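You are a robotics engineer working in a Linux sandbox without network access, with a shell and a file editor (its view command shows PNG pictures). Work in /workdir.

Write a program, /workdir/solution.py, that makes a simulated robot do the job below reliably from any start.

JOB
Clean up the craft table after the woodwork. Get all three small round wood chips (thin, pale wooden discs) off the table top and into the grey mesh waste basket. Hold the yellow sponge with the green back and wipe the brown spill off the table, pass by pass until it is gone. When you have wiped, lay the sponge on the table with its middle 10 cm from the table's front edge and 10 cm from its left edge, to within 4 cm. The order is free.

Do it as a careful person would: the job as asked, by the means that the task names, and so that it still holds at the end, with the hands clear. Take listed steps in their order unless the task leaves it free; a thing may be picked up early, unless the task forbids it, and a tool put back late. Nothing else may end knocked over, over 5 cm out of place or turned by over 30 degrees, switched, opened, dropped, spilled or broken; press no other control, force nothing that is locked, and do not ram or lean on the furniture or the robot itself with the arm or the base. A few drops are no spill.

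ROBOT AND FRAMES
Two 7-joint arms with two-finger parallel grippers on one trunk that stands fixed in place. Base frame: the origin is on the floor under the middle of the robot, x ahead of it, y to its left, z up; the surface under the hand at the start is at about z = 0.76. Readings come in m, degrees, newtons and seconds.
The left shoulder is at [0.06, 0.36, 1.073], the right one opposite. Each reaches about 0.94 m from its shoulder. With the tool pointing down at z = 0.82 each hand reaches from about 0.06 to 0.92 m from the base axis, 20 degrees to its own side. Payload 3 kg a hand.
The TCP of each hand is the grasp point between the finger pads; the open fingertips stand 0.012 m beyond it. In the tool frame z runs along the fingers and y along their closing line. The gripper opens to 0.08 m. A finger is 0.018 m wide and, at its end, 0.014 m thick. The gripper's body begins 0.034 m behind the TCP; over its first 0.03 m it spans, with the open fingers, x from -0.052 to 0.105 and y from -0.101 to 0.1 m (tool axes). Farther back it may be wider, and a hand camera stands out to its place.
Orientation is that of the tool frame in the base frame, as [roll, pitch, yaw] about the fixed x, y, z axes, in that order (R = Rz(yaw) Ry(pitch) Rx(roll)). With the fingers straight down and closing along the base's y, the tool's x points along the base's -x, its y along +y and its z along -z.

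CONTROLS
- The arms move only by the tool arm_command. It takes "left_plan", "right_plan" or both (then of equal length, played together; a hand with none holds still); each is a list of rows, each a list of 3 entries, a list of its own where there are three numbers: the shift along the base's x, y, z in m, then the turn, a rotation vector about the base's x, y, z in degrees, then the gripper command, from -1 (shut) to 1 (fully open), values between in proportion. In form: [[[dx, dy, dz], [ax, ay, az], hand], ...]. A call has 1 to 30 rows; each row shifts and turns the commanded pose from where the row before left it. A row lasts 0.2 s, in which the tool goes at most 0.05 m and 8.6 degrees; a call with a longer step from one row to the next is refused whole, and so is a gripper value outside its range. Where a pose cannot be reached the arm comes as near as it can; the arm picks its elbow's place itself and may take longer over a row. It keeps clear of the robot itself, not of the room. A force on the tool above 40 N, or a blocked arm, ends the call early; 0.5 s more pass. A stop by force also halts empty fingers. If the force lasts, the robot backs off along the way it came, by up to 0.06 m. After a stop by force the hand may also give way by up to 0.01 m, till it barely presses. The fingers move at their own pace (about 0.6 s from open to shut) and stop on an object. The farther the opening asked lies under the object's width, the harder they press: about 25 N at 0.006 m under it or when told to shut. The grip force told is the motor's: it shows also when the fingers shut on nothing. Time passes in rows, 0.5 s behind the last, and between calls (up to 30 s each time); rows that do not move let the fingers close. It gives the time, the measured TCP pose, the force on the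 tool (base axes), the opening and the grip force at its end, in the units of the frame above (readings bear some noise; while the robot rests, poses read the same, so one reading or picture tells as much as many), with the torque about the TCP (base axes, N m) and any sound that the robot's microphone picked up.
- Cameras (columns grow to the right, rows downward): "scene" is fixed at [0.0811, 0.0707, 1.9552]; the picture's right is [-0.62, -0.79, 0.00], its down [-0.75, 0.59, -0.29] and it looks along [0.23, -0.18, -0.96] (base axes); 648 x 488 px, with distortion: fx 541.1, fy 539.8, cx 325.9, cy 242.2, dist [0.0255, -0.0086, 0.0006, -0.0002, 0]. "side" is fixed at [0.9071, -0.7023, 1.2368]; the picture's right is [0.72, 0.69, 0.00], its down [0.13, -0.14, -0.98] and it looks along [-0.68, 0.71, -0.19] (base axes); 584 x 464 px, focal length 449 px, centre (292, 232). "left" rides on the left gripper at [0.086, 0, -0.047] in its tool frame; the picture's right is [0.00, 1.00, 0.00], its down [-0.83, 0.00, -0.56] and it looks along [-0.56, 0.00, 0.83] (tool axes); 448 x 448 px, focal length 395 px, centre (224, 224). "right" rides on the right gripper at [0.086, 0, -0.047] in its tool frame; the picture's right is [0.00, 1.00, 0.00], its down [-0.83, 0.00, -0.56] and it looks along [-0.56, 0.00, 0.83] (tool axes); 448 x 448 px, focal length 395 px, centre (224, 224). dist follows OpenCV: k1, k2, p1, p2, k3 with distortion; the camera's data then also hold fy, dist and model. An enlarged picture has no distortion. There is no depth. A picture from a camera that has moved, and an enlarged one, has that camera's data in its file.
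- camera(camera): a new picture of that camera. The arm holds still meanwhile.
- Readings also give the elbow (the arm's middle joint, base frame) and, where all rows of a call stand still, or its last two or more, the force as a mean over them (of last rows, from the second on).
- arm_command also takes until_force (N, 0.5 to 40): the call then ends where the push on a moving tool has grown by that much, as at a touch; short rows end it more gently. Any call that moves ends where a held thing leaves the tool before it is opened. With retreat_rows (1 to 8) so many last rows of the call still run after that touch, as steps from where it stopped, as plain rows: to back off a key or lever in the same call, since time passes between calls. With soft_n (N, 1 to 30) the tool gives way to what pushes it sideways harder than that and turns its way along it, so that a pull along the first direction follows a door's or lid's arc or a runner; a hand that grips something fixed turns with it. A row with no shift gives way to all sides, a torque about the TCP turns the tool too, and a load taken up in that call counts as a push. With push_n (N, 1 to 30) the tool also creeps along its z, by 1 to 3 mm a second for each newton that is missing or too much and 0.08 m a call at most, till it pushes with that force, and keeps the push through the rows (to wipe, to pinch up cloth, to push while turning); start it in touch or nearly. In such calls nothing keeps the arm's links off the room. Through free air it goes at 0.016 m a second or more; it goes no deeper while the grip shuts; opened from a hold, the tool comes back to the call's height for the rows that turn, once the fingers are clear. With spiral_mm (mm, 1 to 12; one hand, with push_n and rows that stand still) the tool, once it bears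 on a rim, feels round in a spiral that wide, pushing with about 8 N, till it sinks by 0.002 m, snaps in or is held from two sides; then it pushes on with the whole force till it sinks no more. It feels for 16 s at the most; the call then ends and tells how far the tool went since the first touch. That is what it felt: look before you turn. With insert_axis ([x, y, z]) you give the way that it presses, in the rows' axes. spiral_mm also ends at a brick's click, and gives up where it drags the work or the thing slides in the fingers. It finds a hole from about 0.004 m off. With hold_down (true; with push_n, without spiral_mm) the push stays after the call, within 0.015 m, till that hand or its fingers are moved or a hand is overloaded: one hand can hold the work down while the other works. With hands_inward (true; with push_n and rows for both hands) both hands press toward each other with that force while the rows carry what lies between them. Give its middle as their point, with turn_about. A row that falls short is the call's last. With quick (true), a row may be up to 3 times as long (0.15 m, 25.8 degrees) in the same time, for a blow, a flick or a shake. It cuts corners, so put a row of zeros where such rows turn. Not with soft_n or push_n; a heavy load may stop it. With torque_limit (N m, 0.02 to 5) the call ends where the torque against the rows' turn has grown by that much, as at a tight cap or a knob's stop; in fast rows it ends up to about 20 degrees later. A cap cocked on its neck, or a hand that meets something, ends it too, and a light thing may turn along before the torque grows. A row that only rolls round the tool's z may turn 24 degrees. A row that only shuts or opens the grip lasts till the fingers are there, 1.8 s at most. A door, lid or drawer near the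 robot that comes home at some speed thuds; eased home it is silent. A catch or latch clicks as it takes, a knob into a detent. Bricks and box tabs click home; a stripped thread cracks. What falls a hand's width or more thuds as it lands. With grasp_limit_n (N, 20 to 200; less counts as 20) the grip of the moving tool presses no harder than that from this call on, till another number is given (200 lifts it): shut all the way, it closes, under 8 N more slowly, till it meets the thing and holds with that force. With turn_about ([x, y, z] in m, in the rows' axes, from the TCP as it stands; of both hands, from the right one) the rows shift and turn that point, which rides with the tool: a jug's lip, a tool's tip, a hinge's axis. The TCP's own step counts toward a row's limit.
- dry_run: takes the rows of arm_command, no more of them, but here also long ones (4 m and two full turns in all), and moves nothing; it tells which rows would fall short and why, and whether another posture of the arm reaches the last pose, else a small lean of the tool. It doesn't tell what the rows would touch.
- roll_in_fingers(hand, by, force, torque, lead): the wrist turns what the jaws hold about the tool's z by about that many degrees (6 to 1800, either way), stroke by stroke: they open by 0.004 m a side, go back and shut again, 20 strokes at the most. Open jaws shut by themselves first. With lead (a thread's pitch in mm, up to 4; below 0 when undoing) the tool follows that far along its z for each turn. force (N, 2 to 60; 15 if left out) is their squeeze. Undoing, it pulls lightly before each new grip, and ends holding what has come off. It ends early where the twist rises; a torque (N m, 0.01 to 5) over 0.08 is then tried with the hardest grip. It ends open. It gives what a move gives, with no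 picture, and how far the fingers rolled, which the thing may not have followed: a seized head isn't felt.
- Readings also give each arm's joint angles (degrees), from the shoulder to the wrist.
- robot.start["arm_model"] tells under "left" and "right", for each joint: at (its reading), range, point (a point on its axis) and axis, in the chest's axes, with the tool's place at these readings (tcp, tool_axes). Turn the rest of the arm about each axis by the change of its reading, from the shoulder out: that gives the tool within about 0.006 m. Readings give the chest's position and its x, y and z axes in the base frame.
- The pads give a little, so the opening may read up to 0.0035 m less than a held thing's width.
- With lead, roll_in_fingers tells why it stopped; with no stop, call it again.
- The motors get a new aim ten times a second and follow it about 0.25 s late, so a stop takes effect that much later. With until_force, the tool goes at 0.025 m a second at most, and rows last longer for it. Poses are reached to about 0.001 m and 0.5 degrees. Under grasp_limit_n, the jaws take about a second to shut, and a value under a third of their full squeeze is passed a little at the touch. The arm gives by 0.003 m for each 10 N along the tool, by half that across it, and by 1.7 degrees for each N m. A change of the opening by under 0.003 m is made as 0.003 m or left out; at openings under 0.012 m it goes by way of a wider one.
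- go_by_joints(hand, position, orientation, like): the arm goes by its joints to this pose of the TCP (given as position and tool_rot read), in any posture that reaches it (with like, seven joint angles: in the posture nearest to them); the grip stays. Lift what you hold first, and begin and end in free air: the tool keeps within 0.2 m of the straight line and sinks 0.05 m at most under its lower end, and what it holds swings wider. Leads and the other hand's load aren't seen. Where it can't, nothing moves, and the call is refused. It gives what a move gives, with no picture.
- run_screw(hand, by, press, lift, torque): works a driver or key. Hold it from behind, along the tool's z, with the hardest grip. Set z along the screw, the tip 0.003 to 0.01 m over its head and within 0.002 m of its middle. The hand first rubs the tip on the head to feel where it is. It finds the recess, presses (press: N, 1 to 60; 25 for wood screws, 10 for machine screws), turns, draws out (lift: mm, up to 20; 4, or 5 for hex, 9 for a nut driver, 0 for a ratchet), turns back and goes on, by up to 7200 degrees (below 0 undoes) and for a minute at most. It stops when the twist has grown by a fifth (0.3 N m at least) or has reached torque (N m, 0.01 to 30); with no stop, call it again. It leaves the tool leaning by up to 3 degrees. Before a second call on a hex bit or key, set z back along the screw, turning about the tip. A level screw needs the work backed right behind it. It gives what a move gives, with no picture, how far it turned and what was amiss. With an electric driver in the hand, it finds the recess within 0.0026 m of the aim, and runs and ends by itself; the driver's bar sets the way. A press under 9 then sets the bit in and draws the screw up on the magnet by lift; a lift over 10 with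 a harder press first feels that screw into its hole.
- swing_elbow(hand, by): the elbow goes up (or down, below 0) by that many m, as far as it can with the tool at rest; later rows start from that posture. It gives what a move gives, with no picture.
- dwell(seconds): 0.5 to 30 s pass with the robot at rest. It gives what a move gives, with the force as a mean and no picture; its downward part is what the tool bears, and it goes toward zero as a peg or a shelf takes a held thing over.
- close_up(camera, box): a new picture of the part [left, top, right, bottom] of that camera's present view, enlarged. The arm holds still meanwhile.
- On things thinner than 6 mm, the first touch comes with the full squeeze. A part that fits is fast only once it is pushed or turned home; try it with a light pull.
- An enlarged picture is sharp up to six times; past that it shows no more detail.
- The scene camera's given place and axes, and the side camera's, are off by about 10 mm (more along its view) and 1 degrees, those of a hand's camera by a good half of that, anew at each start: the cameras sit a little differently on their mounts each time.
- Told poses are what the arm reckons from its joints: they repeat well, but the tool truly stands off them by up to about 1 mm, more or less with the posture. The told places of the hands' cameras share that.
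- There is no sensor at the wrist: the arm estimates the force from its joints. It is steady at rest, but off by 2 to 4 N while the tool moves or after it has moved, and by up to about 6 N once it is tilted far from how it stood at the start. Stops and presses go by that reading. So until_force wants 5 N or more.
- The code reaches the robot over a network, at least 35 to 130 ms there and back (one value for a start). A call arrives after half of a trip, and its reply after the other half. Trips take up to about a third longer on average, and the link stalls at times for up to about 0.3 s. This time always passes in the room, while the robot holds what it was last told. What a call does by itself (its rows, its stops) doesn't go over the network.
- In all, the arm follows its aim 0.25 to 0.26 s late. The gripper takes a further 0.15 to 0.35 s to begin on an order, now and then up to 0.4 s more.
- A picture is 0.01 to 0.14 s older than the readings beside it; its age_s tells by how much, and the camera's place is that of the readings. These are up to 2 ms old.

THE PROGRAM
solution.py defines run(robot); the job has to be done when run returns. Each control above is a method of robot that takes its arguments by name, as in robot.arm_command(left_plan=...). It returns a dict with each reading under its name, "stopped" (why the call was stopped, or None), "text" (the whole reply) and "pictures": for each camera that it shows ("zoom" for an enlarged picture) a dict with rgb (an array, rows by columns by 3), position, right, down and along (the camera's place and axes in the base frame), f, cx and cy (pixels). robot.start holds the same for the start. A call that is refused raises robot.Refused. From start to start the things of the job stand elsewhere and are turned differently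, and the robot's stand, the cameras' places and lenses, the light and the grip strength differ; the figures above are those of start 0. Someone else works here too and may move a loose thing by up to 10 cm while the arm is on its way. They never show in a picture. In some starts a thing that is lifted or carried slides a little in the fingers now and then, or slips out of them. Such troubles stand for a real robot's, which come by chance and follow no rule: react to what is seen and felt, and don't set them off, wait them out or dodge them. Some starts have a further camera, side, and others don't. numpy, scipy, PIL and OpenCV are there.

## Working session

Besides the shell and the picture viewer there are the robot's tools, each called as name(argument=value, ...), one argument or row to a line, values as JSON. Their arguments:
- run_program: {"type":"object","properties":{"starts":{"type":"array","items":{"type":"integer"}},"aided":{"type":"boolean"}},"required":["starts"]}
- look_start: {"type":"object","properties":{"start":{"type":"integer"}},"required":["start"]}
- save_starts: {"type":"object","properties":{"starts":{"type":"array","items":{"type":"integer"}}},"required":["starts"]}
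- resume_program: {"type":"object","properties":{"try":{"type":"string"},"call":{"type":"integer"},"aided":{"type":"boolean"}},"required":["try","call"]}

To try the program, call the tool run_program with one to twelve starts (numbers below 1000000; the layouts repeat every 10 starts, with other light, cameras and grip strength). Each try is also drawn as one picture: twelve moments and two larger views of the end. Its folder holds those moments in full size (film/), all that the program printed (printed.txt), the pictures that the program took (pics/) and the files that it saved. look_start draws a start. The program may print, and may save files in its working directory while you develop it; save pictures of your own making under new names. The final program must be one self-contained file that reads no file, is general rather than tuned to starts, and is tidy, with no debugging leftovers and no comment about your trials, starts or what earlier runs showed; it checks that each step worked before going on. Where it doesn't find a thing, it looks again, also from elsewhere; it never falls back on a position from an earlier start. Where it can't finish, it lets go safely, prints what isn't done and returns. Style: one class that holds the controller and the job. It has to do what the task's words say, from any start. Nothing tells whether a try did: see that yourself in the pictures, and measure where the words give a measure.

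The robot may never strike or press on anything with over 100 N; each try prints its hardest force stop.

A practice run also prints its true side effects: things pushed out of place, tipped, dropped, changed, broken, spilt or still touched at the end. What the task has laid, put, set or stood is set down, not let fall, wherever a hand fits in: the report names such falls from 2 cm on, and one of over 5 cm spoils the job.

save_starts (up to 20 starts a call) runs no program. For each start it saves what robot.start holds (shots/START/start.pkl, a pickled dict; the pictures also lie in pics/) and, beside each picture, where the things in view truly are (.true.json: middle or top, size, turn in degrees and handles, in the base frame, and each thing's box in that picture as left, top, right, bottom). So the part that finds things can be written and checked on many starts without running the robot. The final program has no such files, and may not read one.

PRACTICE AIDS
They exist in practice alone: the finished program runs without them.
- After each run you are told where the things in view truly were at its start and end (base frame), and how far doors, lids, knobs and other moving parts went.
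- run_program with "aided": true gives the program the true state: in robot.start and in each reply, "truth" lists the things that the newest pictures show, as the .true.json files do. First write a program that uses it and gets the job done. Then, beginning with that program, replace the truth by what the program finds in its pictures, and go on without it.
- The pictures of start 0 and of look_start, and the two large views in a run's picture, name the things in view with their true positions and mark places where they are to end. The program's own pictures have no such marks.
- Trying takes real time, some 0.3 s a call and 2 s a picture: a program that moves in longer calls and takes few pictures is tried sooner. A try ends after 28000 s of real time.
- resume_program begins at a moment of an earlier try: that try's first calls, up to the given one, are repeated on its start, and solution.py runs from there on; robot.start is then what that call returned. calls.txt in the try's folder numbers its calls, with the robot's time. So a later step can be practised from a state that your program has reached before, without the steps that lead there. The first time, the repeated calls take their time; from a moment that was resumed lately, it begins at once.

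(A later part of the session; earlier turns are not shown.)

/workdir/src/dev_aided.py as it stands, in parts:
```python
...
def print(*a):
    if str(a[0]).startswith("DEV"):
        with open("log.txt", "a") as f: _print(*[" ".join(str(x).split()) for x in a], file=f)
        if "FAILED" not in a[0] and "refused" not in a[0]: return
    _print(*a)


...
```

View /workdir/m.png

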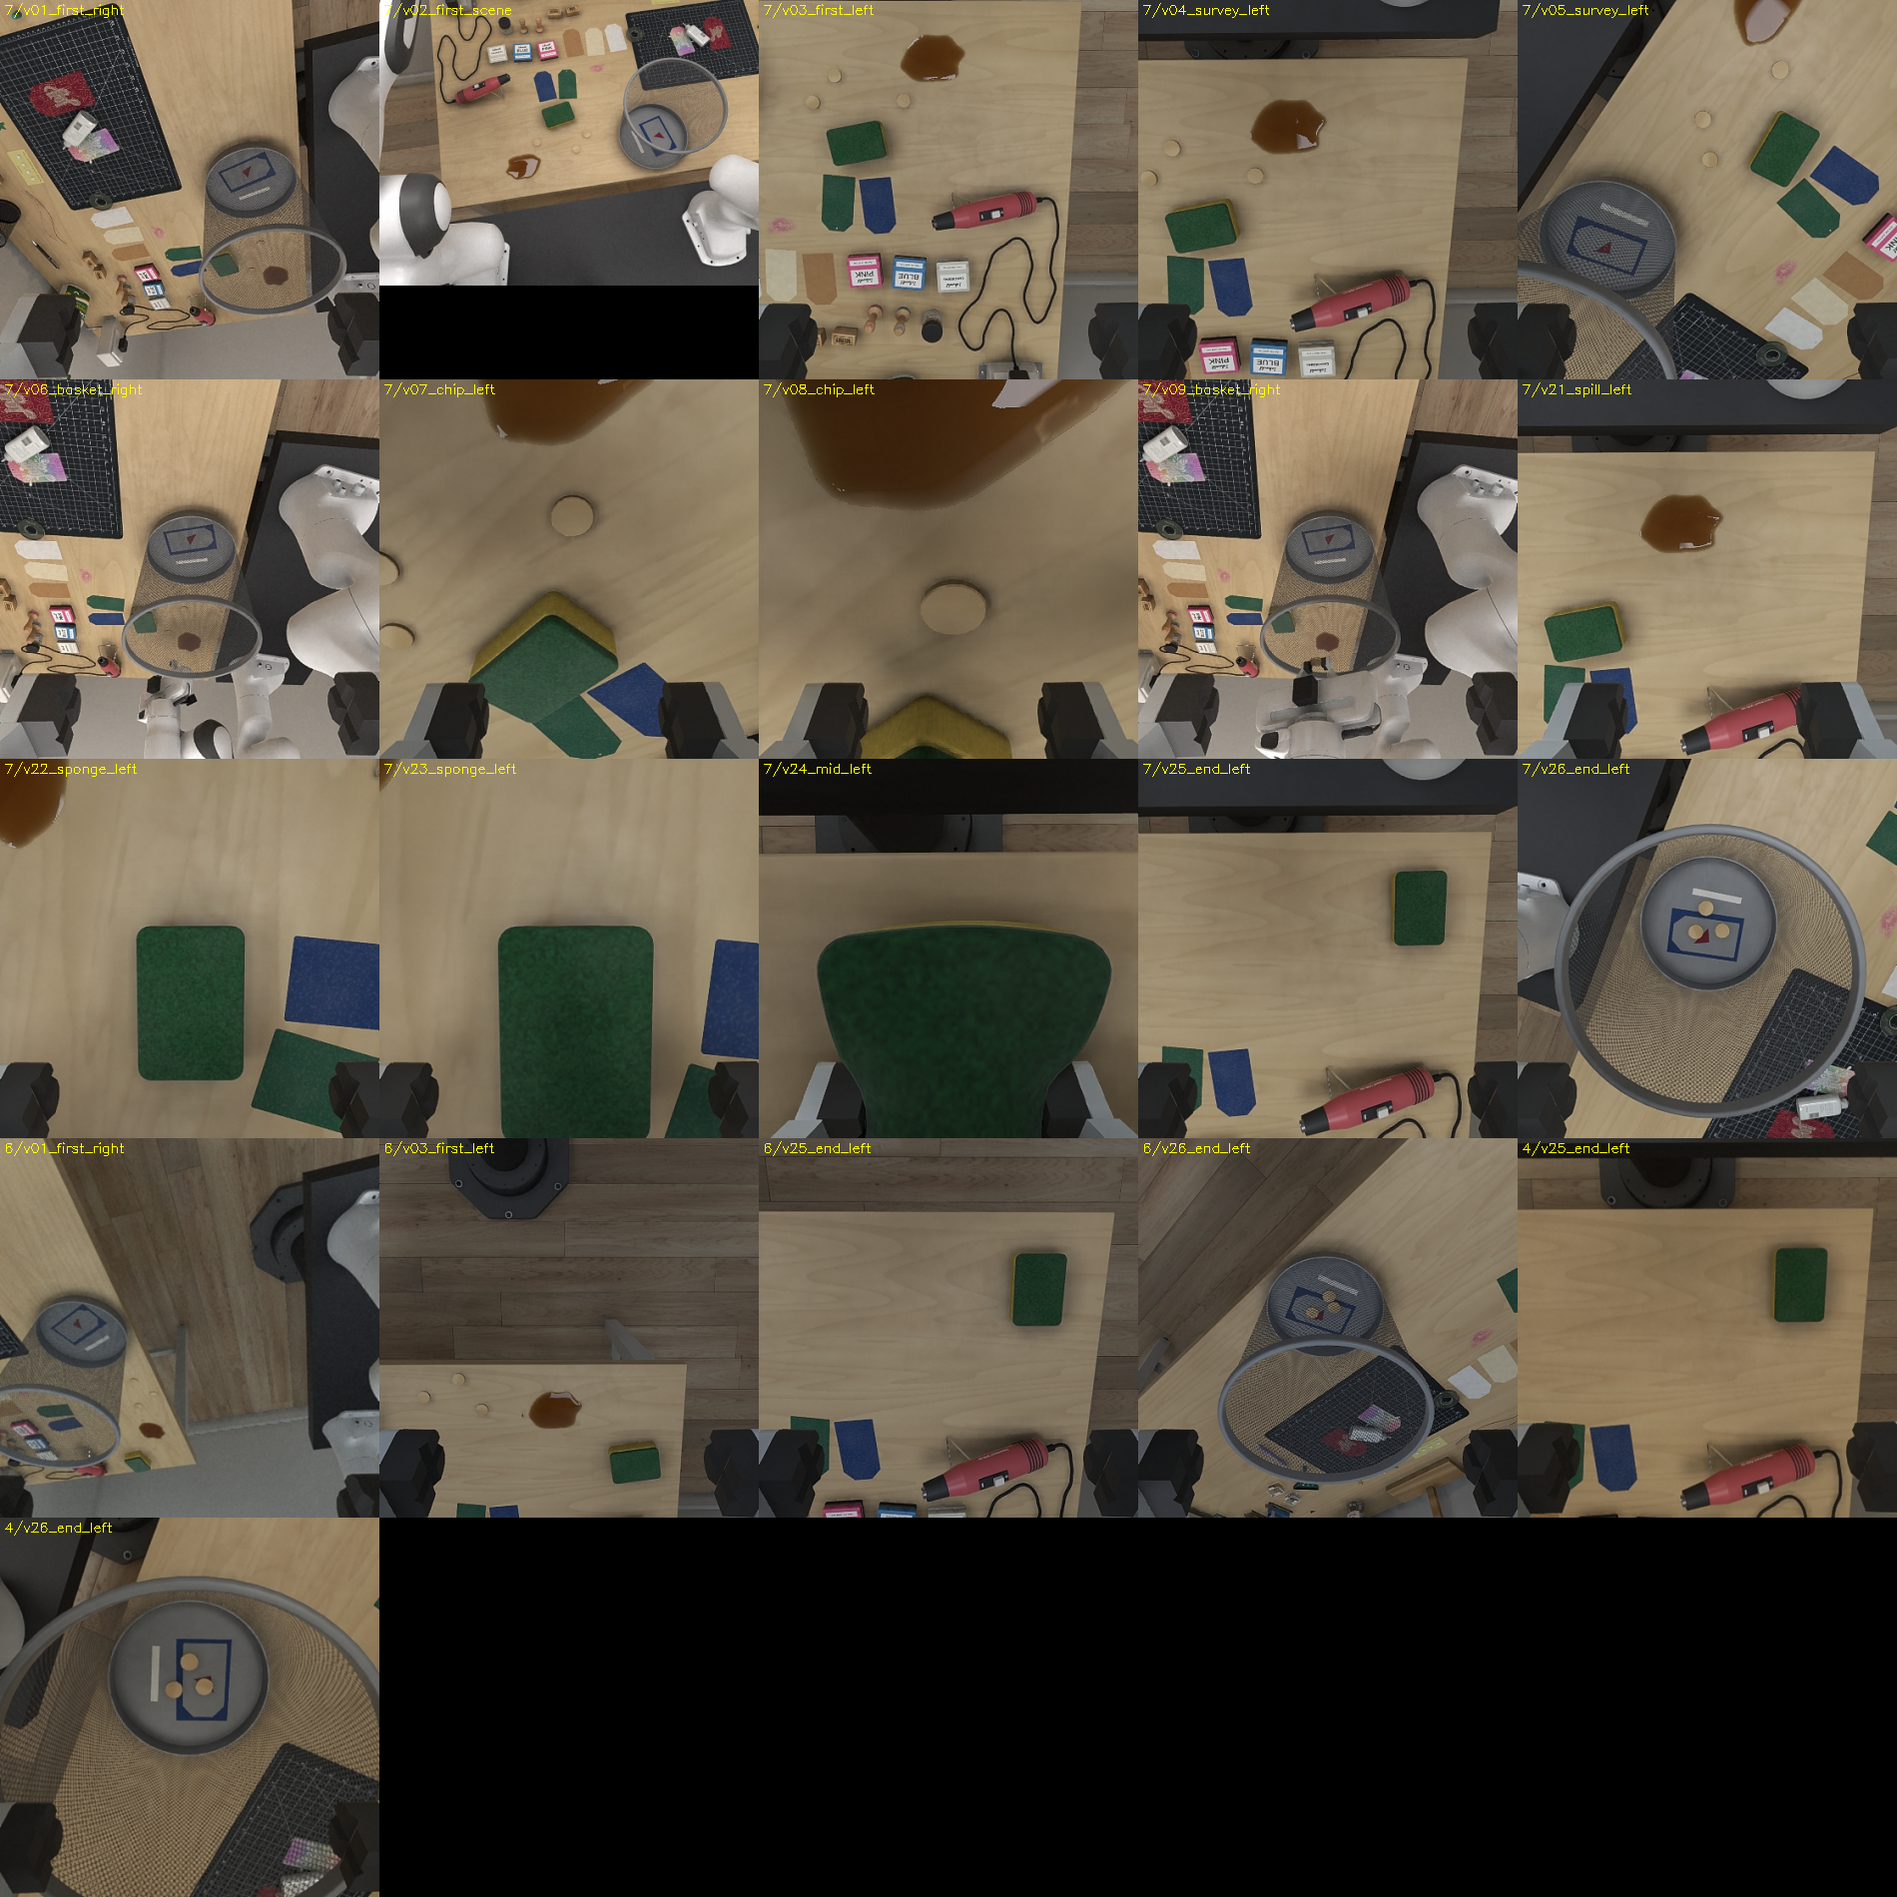

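run_program(
  starts=[0,1,2,3,5,8,9,13,15,17,18,19],
  aided=true,
)

```text
start 0: the program ran to its end; ended at 148 s after 102 calls; force stops 0; side effects: none; picture: runs/005_start0/film.png
truly, at the start (base frame, m): wooden disc middle [0.392, -0.042, 0.762], turned 157.0 degrees; waste paper basket middle [0.354, -0.272, 0.905], turned 179.0 degrees; wooden disc middle [0.503, -0.086, 0.762], turned -33.0 degrees; wooden disc middle [0.485, 0.004, 0.762], turned -165.0 degrees; sponge middle [0.451, 0.306, 0.776]; table front strip top [0.385, -0.5, 0.76], turned -90.0 degrees
truly, at the end (base frame, m): wooden disc middle [0.338, -0.248, 0.766], turned 175.0 degrees; waste paper basket middle [0.354, -0.272, 0.905], turned 179.0 degrees; wooden disc middle [0.362, -0.264, 0.769], turned -3.0 degrees; wooden disc middle [0.38, -0.272, 0.766], turned -180.0 degrees; sponge middle [0.35, 0.301, 0.776]; table front strip top [0.385, -0.5, 0.76], turned -90.0 degrees
truly, parts that move: heat tool switch slides from 0 (shut) to 10 (open) mm: -0 at the start, -0 to -0 on the way, -0 at the end
DEV FAILED 78.5 stopped in row 12 (left hand): the held thing left the tool; the commanded pose is now the measured one [ 0.503 -0.086] [ 0.3413 -0.2933  1.0953]

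start 1: the program ran to its end; ended at 153 s after 103 calls; force stops 0; side effects: none; picture: runs/005_start1/film.png
truly, at the start (base frame, m): wooden disc middle [0.503, -0.012, 0.762], turned 108.0 degrees; waste paper basket middle [0.425, -0.276, 0.905], turned 11.0 degrees; wooden disc middle [0.542, 0.124, 0.762], turned 66.0 degrees; wooden disc middle [0.329, -0.004, 0.762], turned -103.0 degrees; sponge middle [0.428, 0.337, 0.776]; table front strip top [0.435, -0.45, 0.76], turned -90.0 degrees
truly, at the end (base frame, m): wooden disc middle [0.413, -0.298, 0.766], turned 85.0 degrees; waste paper basket middle [0.425, -0.276, 0.905], turned 11.0 degrees; wooden disc middle [0.453, -0.275, 0.766], turned 34.0 degrees; wooden disc middle [0.412, -0.255, 0.766], turned -110.0 degrees; sponge middle [0.4, 0.349, 0.776]; table front strip top [0.435, -0.45, 0.76], turned -90.0 degrees; blue card offcut middle [0.407, -0.279, 0.764], turned 18.0 degrees; red card offcut middle [0.401, -0.274, 0.764], turned 31.0 degrees; white card offcut middle [0.472, -0.267, 0.764], turned 106.0 degrees
truly, parts that move: heat tool switch slides from 0 (shut) to 10 (open) mm: -0 at the start, -0 to -0 on the way, -0 at the end

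start 2: the program ran to its end; ended at 145 s after 104 calls; force stops 0; side effects: none; picture: runs/005_start2/film.png
truly, at the start (base frame, m): wooden disc middle [0.436, -0.074, 0.762], turned -5.0 degrees; waste paper basket middle [0.369, -0.284, 0.905], turned 7.0 degrees; wooden disc middle [0.457, 0.002, 0.762], turned 158.0 degrees; wooden disc middle [0.262, 0.128, 0.762], turned 73.0 degrees; sponge middle [0.468, 0.29, 0.776]; table front strip top [0.385, -0.5, 0.76], turned -90.0 degrees
truly, at the end (base frame, m): wooden disc middle [0.356, -0.305, 0.766], turned 8.0 degrees; waste paper basket middle [0.369, -0.284, 0.905], turned 7.0 degrees; wooden disc middle [0.356, -0.262, 0.766], turned 136.0 degrees; wooden disc middle [0.397, -0.284, 0.766], turned 58.0 degrees; sponge middle [0.35, 0.3, 0.776]; table front strip top [0.385, -0.5, 0.76], turned -90.0 degrees; blue card offcut middle [0.349, -0.286, 0.764], turned 15.0 degrees; red card offcut middle [0.346, -0.28, 0.764], turned 27.0 degrees; white card offcut middle [0.417, -0.278, 0.764], turned 102.0 degrees
truly, parts that move: heat tool switch slides from 0 (shut) to 10 (open) mm: -0 at the start, -0 to -0 on the way, -0 at the end

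start 3: the program ran to its end; ended at 155 s after 102 calls; force stops 1, the hardest at 51 N; side effects: none; picture: runs/005_start3/film.png
truly, at the start (base frame, m): wooden disc middle [0.475, -0.03, 0.762], turned -115.0 degrees; waste paper basket middle [0.4, -0.25, 0.905], turned -90.0 degrees; wooden disc middle [0.269, 0.186, 0.762], turned -129.0 degrees; wooden disc middle [0.382, -0.034, 0.762], turned -36.0 degrees; sponge middle [0.383, 0.235, 0.776]; table front strip top [0.385, -0.5, 0.76], turned -90.0 degrees
truly, at the end (base frame, m): wooden disc middle [0.426, -0.251, 0.77], turned -85.0 degrees; waste paper basket middle [0.4, -0.25, 0.905], turned -90.0 degrees; wooden disc middle [0.427, -0.244, 0.766], turned -141.0 degrees; wooden disc middle [0.384, -0.229, 0.766], turned -33.0 degrees; sponge middle [0.349, 0.299, 0.776]; table front strip top [0.385, -0.5, 0.76], turned -90.0 degrees
truly, parts that move: heat tool switch slides from 0 (shut) to 10 (open) mm: -0 at the start, -0 to -0 on the way, -0 at the end
DEV FAILED 35.6 stopped in row 15 (left hand): the held thing left the tool; the commanded pose is now the measured one [0.269 0.186] [ 0.4253 -0.2505  1.0953]

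start 5: the program ran to its end; ended at 145 s after 104 calls; force stops 0; side effects: none; picture: runs/005_start5/film.png
truly, at the start (base frame, m): wooden disc middle [0.267, -0.176, 0.762], turned -125.0 degrees; waste paper basket middle [0.323, -0.466, 0.905], turned -109.0 degrees; wooden disc middle [0.297, -0.046, 0.762], turned -122.0 degrees; wooden disc middle [0.307, -0.137, 0.762], turned -169.0 degrees; sponge middle [0.443, 0.26, 0.776]; table front strip top [0.335, -0.55, 0.76], turned -90.0 degrees; patterned paper pad middle [0.942, -0.29, 1.234], turned -88.0 degrees
truly, at the end (base frame, m): wooden disc middle [0.311, -0.49, 0.766], turned -129.0 degrees; waste paper basket middle [0.323, -0.466, 0.905], turned -109.0 degrees; wooden disc middle [0.351, -0.466, 0.766], turned -131.0 degrees; wooden disc middle [0.312, -0.445, 0.766], turned 179.0 degrees; sponge middle [0.299, 0.25, 0.776]; table front strip top [0.335, -0.55, 0.76], turned -90.0 degrees
truly, parts that move: heat tool switch slides from 0 (shut) to 10 (open) mm: -0 at the start, -0 to -0 on the way, -0 at the end

start 8: the program ran to its end; ended at 149 s after 104 calls; force stops 0; side effects: none; picture: runs/005_start8/film.png
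truly, at the start (base frame, m): wooden disc middle [0.401, -0.017, 0.762], turned -25.0 degrees; waste paper basket middle [0.493, -0.333, 0.905], turned -7.0 degrees; wooden disc middle [0.609, -0.154, 0.762], turned -72.0 degrees; wooden disc middle [0.529, -0.115, 0.762], turned -130.0 degrees; sponge middle [0.584, 0.074, 0.776]; table front strip top [0.485, -0.5, 0.76], turned -90.0 degrees
truly, at the end (base frame, m): wooden disc middle [0.519, -0.334, 0.766], turned -34.0 degrees; waste paper basket middle [0.493, -0.333, 0.905], turned -7.0 degrees; wooden disc middle [0.482, -0.356, 0.766], turned -43.0 degrees; wooden disc middle [0.48, -0.311, 0.766], turned -112.0 degrees; sponge middle [0.451, 0.3, 0.776]; table front strip top [0.485, -0.5, 0.76], turned -90.0 degrees
truly, parts that move: heat tool switch slides from 0 (shut) to 10 (open) mm: -0 at the start, -0 to -0 on the way, -0 at the end

start 9: the program ran to its end; ended at 150 s after 107 calls; force stops 0; side effects: none; picture: runs/005_start9/film.png
truly, at the start (base frame, m): wooden disc middle [0.394, 0.115, 0.762], turned 105.0 degrees; waste paper basket middle [0.312, -0.443, 0.905], turned -171.0 degrees; wooden disc middle [0.223, -0.011, 0.762], turned -22.0 degrees; wooden disc middle [0.398, -0.089, 0.762], turned -103.0 degrees; sponge middle [0.375, 0.299, 0.776]
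truly, at the end (base frame, m): wooden disc middle [0.338, -0.445, 0.766], turned 70.0 degrees; waste paper basket middle [0.312, -0.443, 0.905], turned -171.0 degrees; wooden disc middle [0.299, -0.421, 0.766], turned -28.0 degrees; wooden disc middle [0.301, -0.466, 0.766], turned -124.0 degrees; sponge middle [0.299, 0.299, 0.776]; table front strip top [0.335, -0.5, 0.76], turned -90.0 degrees
truly, parts that move: heat tool switch slides from 0 (shut) to 10 (open) mm: -0 at the start, -0 to -0 on the way, -0 at the end
DEV refused it found no way there; nothing moved

start 13: the program ran to its end; ended at 166 s after 119 calls; force stops 0; side effects: none; picture: runs/005_start13/film.png
truly, at the start (base frame, m): wooden disc middle [0.475, -0.03, 0.762], turned -115.0 degrees; waste paper basket middle [0.4, -0.25, 0.905], turned -90.0 degrees; wooden disc middle [0.269, 0.186, 0.762], turned -129.0 degrees; wooden disc middle [0.382, -0.034, 0.762], turned -36.0 degrees; sponge middle [0.383, 0.235, 0.776]
truly, at the end (base frame, m): wooden disc middle [0.385, -0.23, 0.766], turned -88.0 degrees; waste paper basket middle [0.4, -0.25, 0.905], turned -90.0 degrees; wooden disc middle [0.425, -0.249, 0.766], turned -135.0 degrees; wooden disc middle [0.387, -0.271, 0.766], turned -58.0 degrees; sponge middle [0.35, 0.298, 0.776]; table front strip top [0.385, -0.5, 0.76], turned -90.0 degrees
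truly, parts that move: heat tool switch slides from 0 (shut) to 10 (open) mm: -0 at the start, -0 to -0 on the way, -0 at the end
DEV FAILED 79.5 stopped in row 11 (left hand): the held thing left the tool; the commanded pose is now the measured one [ 0.382 -0.034] [0.3736 0.0596 1.1404]

start 15: the program ran to its end; ended at 143 s after 104 calls; force stops 0; side effects: none; picture: runs/005_start15/film.png
truly, at the start (base frame, m): wooden disc middle [0.267, -0.176, 0.762], turned -125.0 degrees; waste paper basket middle [0.323, -0.466, 0.905], turned -109.0 degrees; wooden disc middle [0.297, -0.046, 0.762], turned -122.0 degrees; wooden disc middle [0.307, -0.137, 0.762], turned -169.0 degrees; sponge middle [0.443, 0.26, 0.776]; table front strip top [0.335, -0.55, 0.76], turned -90.0 degrees
truly, at the end (base frame, m): wooden disc middle [0.311, -0.491, 0.766], turned -130.0 degrees; waste paper basket middle [0.323, -0.466, 0.905], turned -109.0 degrees; wooden disc middle [0.349, -0.468, 0.766], turned -133.0 degrees; wooden disc middle [0.311, -0.447, 0.766], turned -174.0 degrees; sponge middle [0.3, 0.249, 0.776]; table front strip top [0.335, -0.55, 0.76], turned -90.0 degrees
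truly, parts that move: heat tool switch slides from 0 (shut) to 10 (open) mm: -0 at the start, -0 to -0 on the way, -0 at the end

start 17: the program ran to its end; ended at 146 s after 104 calls; force stops 0; side effects: none; picture: runs/005_start17/film.png
truly, at the start (base frame, m): wooden disc middle [0.369, -0.021, 0.762], turned -51.0 degrees; waste paper basket middle [0.324, -0.226, 0.905], turned 98.0 degrees; wooden disc middle [0.323, 0.02, 0.762], turned 102.0 degrees; wooden disc middle [0.366, 0.141, 0.762], turned -122.0 degrees; sponge middle [0.441, 0.06, 0.776]; table front strip top [0.335, -0.45, 0.76], turned -90.0 degrees
truly, at the end (base frame, m): wooden disc middle [0.311, -0.246, 0.766], turned -40.0 degrees; waste paper basket middle [0.324, -0.226, 0.905], turned 97.0 degrees; wooden disc middle [0.31, -0.201, 0.766], turned 88.0 degrees; wooden disc middle [0.349, -0.226, 0.766], turned -150.0 degrees; sponge middle [0.3, 0.35, 0.776]; table front strip top [0.335, -0.45, 0.76], turned -90.0 degrees
truly, parts that move: heat tool switch slides from 0 (shut) to 10 (open) mm: -0 at the start, -0 to -0 on the way, -0 at the end

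start 18: the program ran to its end; ended at 148 s after 104 calls; force stops 0; side effects: none; picture: runs/005_start18/film.png
truly, at the start (base frame, m): wooden disc middle [0.401, -0.017, 0.762], turned -25.0 degrees; waste paper basket middle [0.493, -0.333, 0.905], turned -7.0 degrees; wooden disc middle [0.609, -0.154, 0.762], turned -72.0 degrees; wooden disc middle [0.529, -0.115, 0.762], turned -130.0 degrees; sponge middle [0.584, 0.074, 0.776]; table front strip top [0.485, -0.5, 0.76], turned -90.0 degrees
truly, at the end (base frame, m): wooden disc middle [0.52, -0.333, 0.766], turned -33.0 degrees; waste paper basket middle [0.493, -0.333, 0.905], turned -7.0 degrees; wooden disc middle [0.48, -0.356, 0.766], turned -43.0 degrees; wooden disc middle [0.48, -0.311, 0.766], turned -113.0 degrees; sponge middle [0.451, 0.299, 0.776]; table front strip top [0.485, -0.5, 0.76], turned -90.0 degrees
truly, parts that move: heat tool switch slides from 0 (shut) to 10 (open) mm: -0 at the start, -0 to -0 on the way, -0 at the end

start 19: the program ran to its end; ended at 175 s after 121 calls; force stops 0; side effects: none; picture: runs/005_start19/film.png
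truly, at the start (base frame, m): wooden disc middle [0.394, 0.115, 0.762], turned 105.0 degrees; waste paper basket middle [0.312, -0.443, 0.905], turned -171.0 degrees; wooden disc middle [0.223, -0.011, 0.762], turned -22.0 degrees; wooden disc middle [0.398, -0.089, 0.762], turned -103.0 degrees; sponge middle [0.375, 0.299, 0.776]; table front strip top [0.335, -0.5, 0.76], turned -90.0 degrees; patterned paper pad middle [0.942, -0.24, 1.234], turned -88.0 degrees; box lid middle [0.946, -0.03, 1.312], turned -99.0 degrees; gift box middle [0.946, -0.03, 1.271], turned -99.0 degrees
truly, at the end (base frame, m): wooden disc middle [0.338, -0.444, 0.766], turned 70.0 degrees; waste paper basket middle [0.312, -0.443, 0.905], turned -171.0 degrees; wooden disc middle [0.3, -0.422, 0.766], turned -27.0 degrees; wooden disc middle [0.299, -0.467, 0.766], turned 13.0 degrees; sponge middle [0.299, 0.3, 0.776]; table front strip top [0.335, -0.5, 0.76], turned -90.0 degrees
truly, parts that move: heat tool switch slides from 0 (shut) to 10 (open) mm: -0 at the start, -0 to -0 on the way, -0 at the end
DEV FAILED 83.3 stopped in row 4 (left hand): the held thing left the tool; the commanded pose is now the measured one [ 0.398 -0.089] [ 0.3716 -0.1891  1.1351]
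DEV refused it found no way there; nothing moved
```

```bash
cd /workdir; for s in 0 3 13 19; do echo == $s; grep -h "FAILED\|chips\|grip\|touch" runs/005_start$s/log.txt | cut -c1-150 | grep -v "sponge grip"; done; grep -n -i "force\|limit" runs/005_start3/log.txt | cut -c1-220; head -3 runs/005_start3/calls.txt | cut -c1-200; grep -i "stop" runs/005_start3/calls.txt | cut -c1-250 | head -20
```

```text
== 0
DEV touch True [0. 0.0001 0.0002] [0.084]
DEV grip 0.0235 [0.0, 0.4, -1.2]
DEV touch True [ 0.0006 -0.0001 0.0002] [0.054]
DEV grip 0.0235 [0.7, 0.2, -2.2]
DEV touch True [-0.0007 0.0009 0.0003] [0.056]
DEV grip 0.0233 [0.2, -0.1, -0.5]
DEV FAILED 78.5 stopped in row 12 (left hand): the held thing left the tool; the commanded pose is now the measured one [ 0.503 -0.086] [ 0.3413 -0.29
DEV chips [[0.338, -0.248, 0.766], [0.362, -0.264, 0.769], [0.38, -0.272, 0.766]]
== 3
DEV touch True [ 0.0008 -0.0005 0.0009] [0.1]
DEV grip 0.0229 [0.6, 0.0, -0.9]
DEV FAILED 35.6 stopped in row 15 (left hand): the held thing left the tool; the commanded pose is now the measured one [0.269 0.186] [ 0.4253 -0.2505
DEV chips [[0.475, -0.03, 0.762], [0.427, -0.244, 0.766], [0.382, -0.034, 0.762]]
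DEV touch True [0.0006 0.0007 0.0006] [0.053]
DEV grip 0.0237 [-0.4, -1.3, 0.2]
DEV touch True [-0.0006 0.0001 0.0005] [0.054]
DEV grip 0.0237 [-0.1, -0.8, -0.1]
== 13
DEV touch True [ 0.0009 -0.0009 -0. ] [0.1]
DEV grip 0.0235 [-0.4, 0.4, 1.0]
DEV touch True [ 0.0005 0. -0.0001] [0.053]
DEV grip 0.0235 [0.8, -0.6, -0.4]
DEV touch True [-0.0005 0. -0.0006] [0.053]
DEV grip 0.0235 [0.5, 1.1, 0.3]
DEV FAILED 79.5 stopped in row 11 (left hand): the held thing left the tool; the commanded pose is now the measured one [ 0.382 -0.034] [0.3736 0.0596
DEV chips [[0.385, -0.23, 0.766], [0.425, -0.249, 0.766], [0.379, 0.033, 0.762]]
DEV touch True [0.0001 0. 0. ] [0.093]
DEV grip 0.0235 [-0.6, 1.0, -0.1]
== 19
DEV touch True [0.0007 0.0002 0. ] [0.1]
DEV grip 0.0232 [0.2, 0.4, 1.9]
DEV touch True [-0.0004 0.0006 0.0001] [0.1]
DEV grip 0.0236 [0.6, -0.1, 0.5]
DEV touch True [-0.0003 0.0008 0. ] [0.1]
DEV grip 0.0236 [0.6, -1.6, 0.7]
DEV FAILED 83.3 stopped in row 4 (left hand): the held thing left the tool; the commanded pose is now the measured one [ 0.398 -0.089] [ 0.3716 -0.189
DEV chips [[0.338, -0.444, 0.766], [0.3, -0.422, 0.766], [0.4, -0.131, 0.762]]
DEV touch True [-0.0004 0.0006 -0.0004] [0.1]
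DEV grip 0.0236 [-0.3, -0.4, 1.0]
1 4.3 s go_by_joints
2 4.5 s camera
3 4.6 s camera
```

```bash
cd /workdir; cat > moved.py <<'E'
import pickle,glob,numpy as np,sys
for d in sorted(glob.glob('runs/00[45]_start*')):
    prev=None
    for f in sorted(glob.glob(d+'/v*.pkl')):
        v=pickle.load(open(f,'rb'))
        T=[(t['name'],t['centre']) for t in v['truth'] if t['name'] in('wooden disc','sponge','waste paper basket')]
        if prev and len(prev)==len(T):
            for a,b in zip(prev,T):
                dd=np.linalg.norm(np.subtract(a[1],b[1]))
                if dd>.003 and abs(a[1][2]-b[1][2])<.0015 and 'mid' not in f and 'end' not in f: print(f,v['state']['t'],a,b)
        prev=T
E
python3 moved.py; cat runs/005_start3/log.txt | cut -c1-170 | tail -22 | head -14; grep -n -B1 -A1 refused runs/005_start9/log.txt | cut -c1-250
```

```text
runs/005_start0/v19_after_left.pkl 81.0 ('wooden disc', [0.342, -0.25, 0.766]) ('wooden disc', [0.338, -0.248, 0.766])
runs/005_start13/v19_after_left.pkl 80.9 ('wooden disc', [0.382, -0.034, 0.762]) ('wooden disc', [0.379, 0.033, 0.762])
runs/005_start19/v19_after_left.pkl 84.7 ('wooden disc', [0.398, -0.089, 0.762]) ('wooden disc', [0.4, -0.131, 0.762])
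DEV chips [[0.475, -0.03, 0.762], [0.427, -0.244, 0.766], [0.382, -0.034, 0.762]]
DEV plan left [ 0.475 -0.03 ] {'heading': np.float64(-88.228), 'lean': np.float64(0.0), 'top': array([0.5 , 0.043, 1.14 ]), 'joints': array([ 5.451, -3.836, 29.485, 112.2
DEV touch True [0.0006 0.0007 0.0006] [0.053]
DEV grip 0.0237 [-0.4, -1.3, 0.2]
DEV drop [ 0.4255 -0.2505 1.0946] [-179.9, -0.1, 121.1] True
DEV plan left [ 0.382 -0.034] {'heading': np.float64(-65.751), 'lean': np.float64(4.0), 'top': array([0.374, 0.059, 1.14 ]), 'joints': array([ 45.317, -24.345, -1.878, 13
DEV touch True [-0.0006 0.0001 0.0005] [0.054]
DEV grip 0.0237 [-0.1, -0.8, -0.1]
DEV drop [ 0.3879 -0.228 1.0952] [-180.0, 0.3, 119.2] True
DEV lanes [[[0.362, 0.037], [0.362, 0.222]], [[0.342, 0.037], [0.342, 0.222]], [[0.322, 0.037], [0.322, 0.222]]]
DEV sponge plan [0.383 0.235] -12.0 {'heading': np.float64(3.215), 'top': array([0.414, 0.223, 1.14 ]), 'joints': array([ 18.226, -24.855, 0.516, 132.078, 4.685, 83.954, 
DEV sponge grip 0.0414 6.5
DEV set down True [ 0.0009 -0.0005 -0.0023] [-0.5, -0.3, 4.2] [[ 33.8 20.8 10.9 141.1 9.8 27.4 35.1]]
DEV stroke None [0.3618 0.2221 0.7819] [1.0, -5.4, 5.9] 6.9 [-179.8, -11.9, 179.8]
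25-DEV set down True [ 0.0002 -0.0006 -0.0008] [0.0, 1.8, 2.1] [[ 6.4 5.8 5.9 166. 8.6 32. 4.1]]
26:DEV refused it found no way there; nothing moved
```

```bash
cd /workdir; cat > t4.py <<'E'
import pickle,glob,numpy as np,cv2
ims=[]
for s in (0,2,5,9,13,18):
    P=[pickle.load(open(f,'rb')) for f in sorted(glob.glob(f'runs/005_start{s}/v*chip_left.pkl'))[:2]]
    print(s,[p['state']['left_grip_width'] for p in P])
    im=P[0]['pic']['rgb'][300:448,:,::-1]
    ims.append(cv2.resize(np.clip(im*1.5,0,255).astype(np.uint8),None,fx=2,fy=2,interpolation=cv2.INTER_NEAREST))
cv2.imwrite('m.png',np.vstack([np.hstack(ims[i:i+2]) for i in (0,2,4)]))
E
python3 t4.py
```

```text
0 [0.05, 0.05]
2 [0.0501, 0.0501]
5 [0.05, 0.05]
9 [0.05, 0.05]
13 [0.0499, 0.0499]
18 [0.0499, 0.0499]
```

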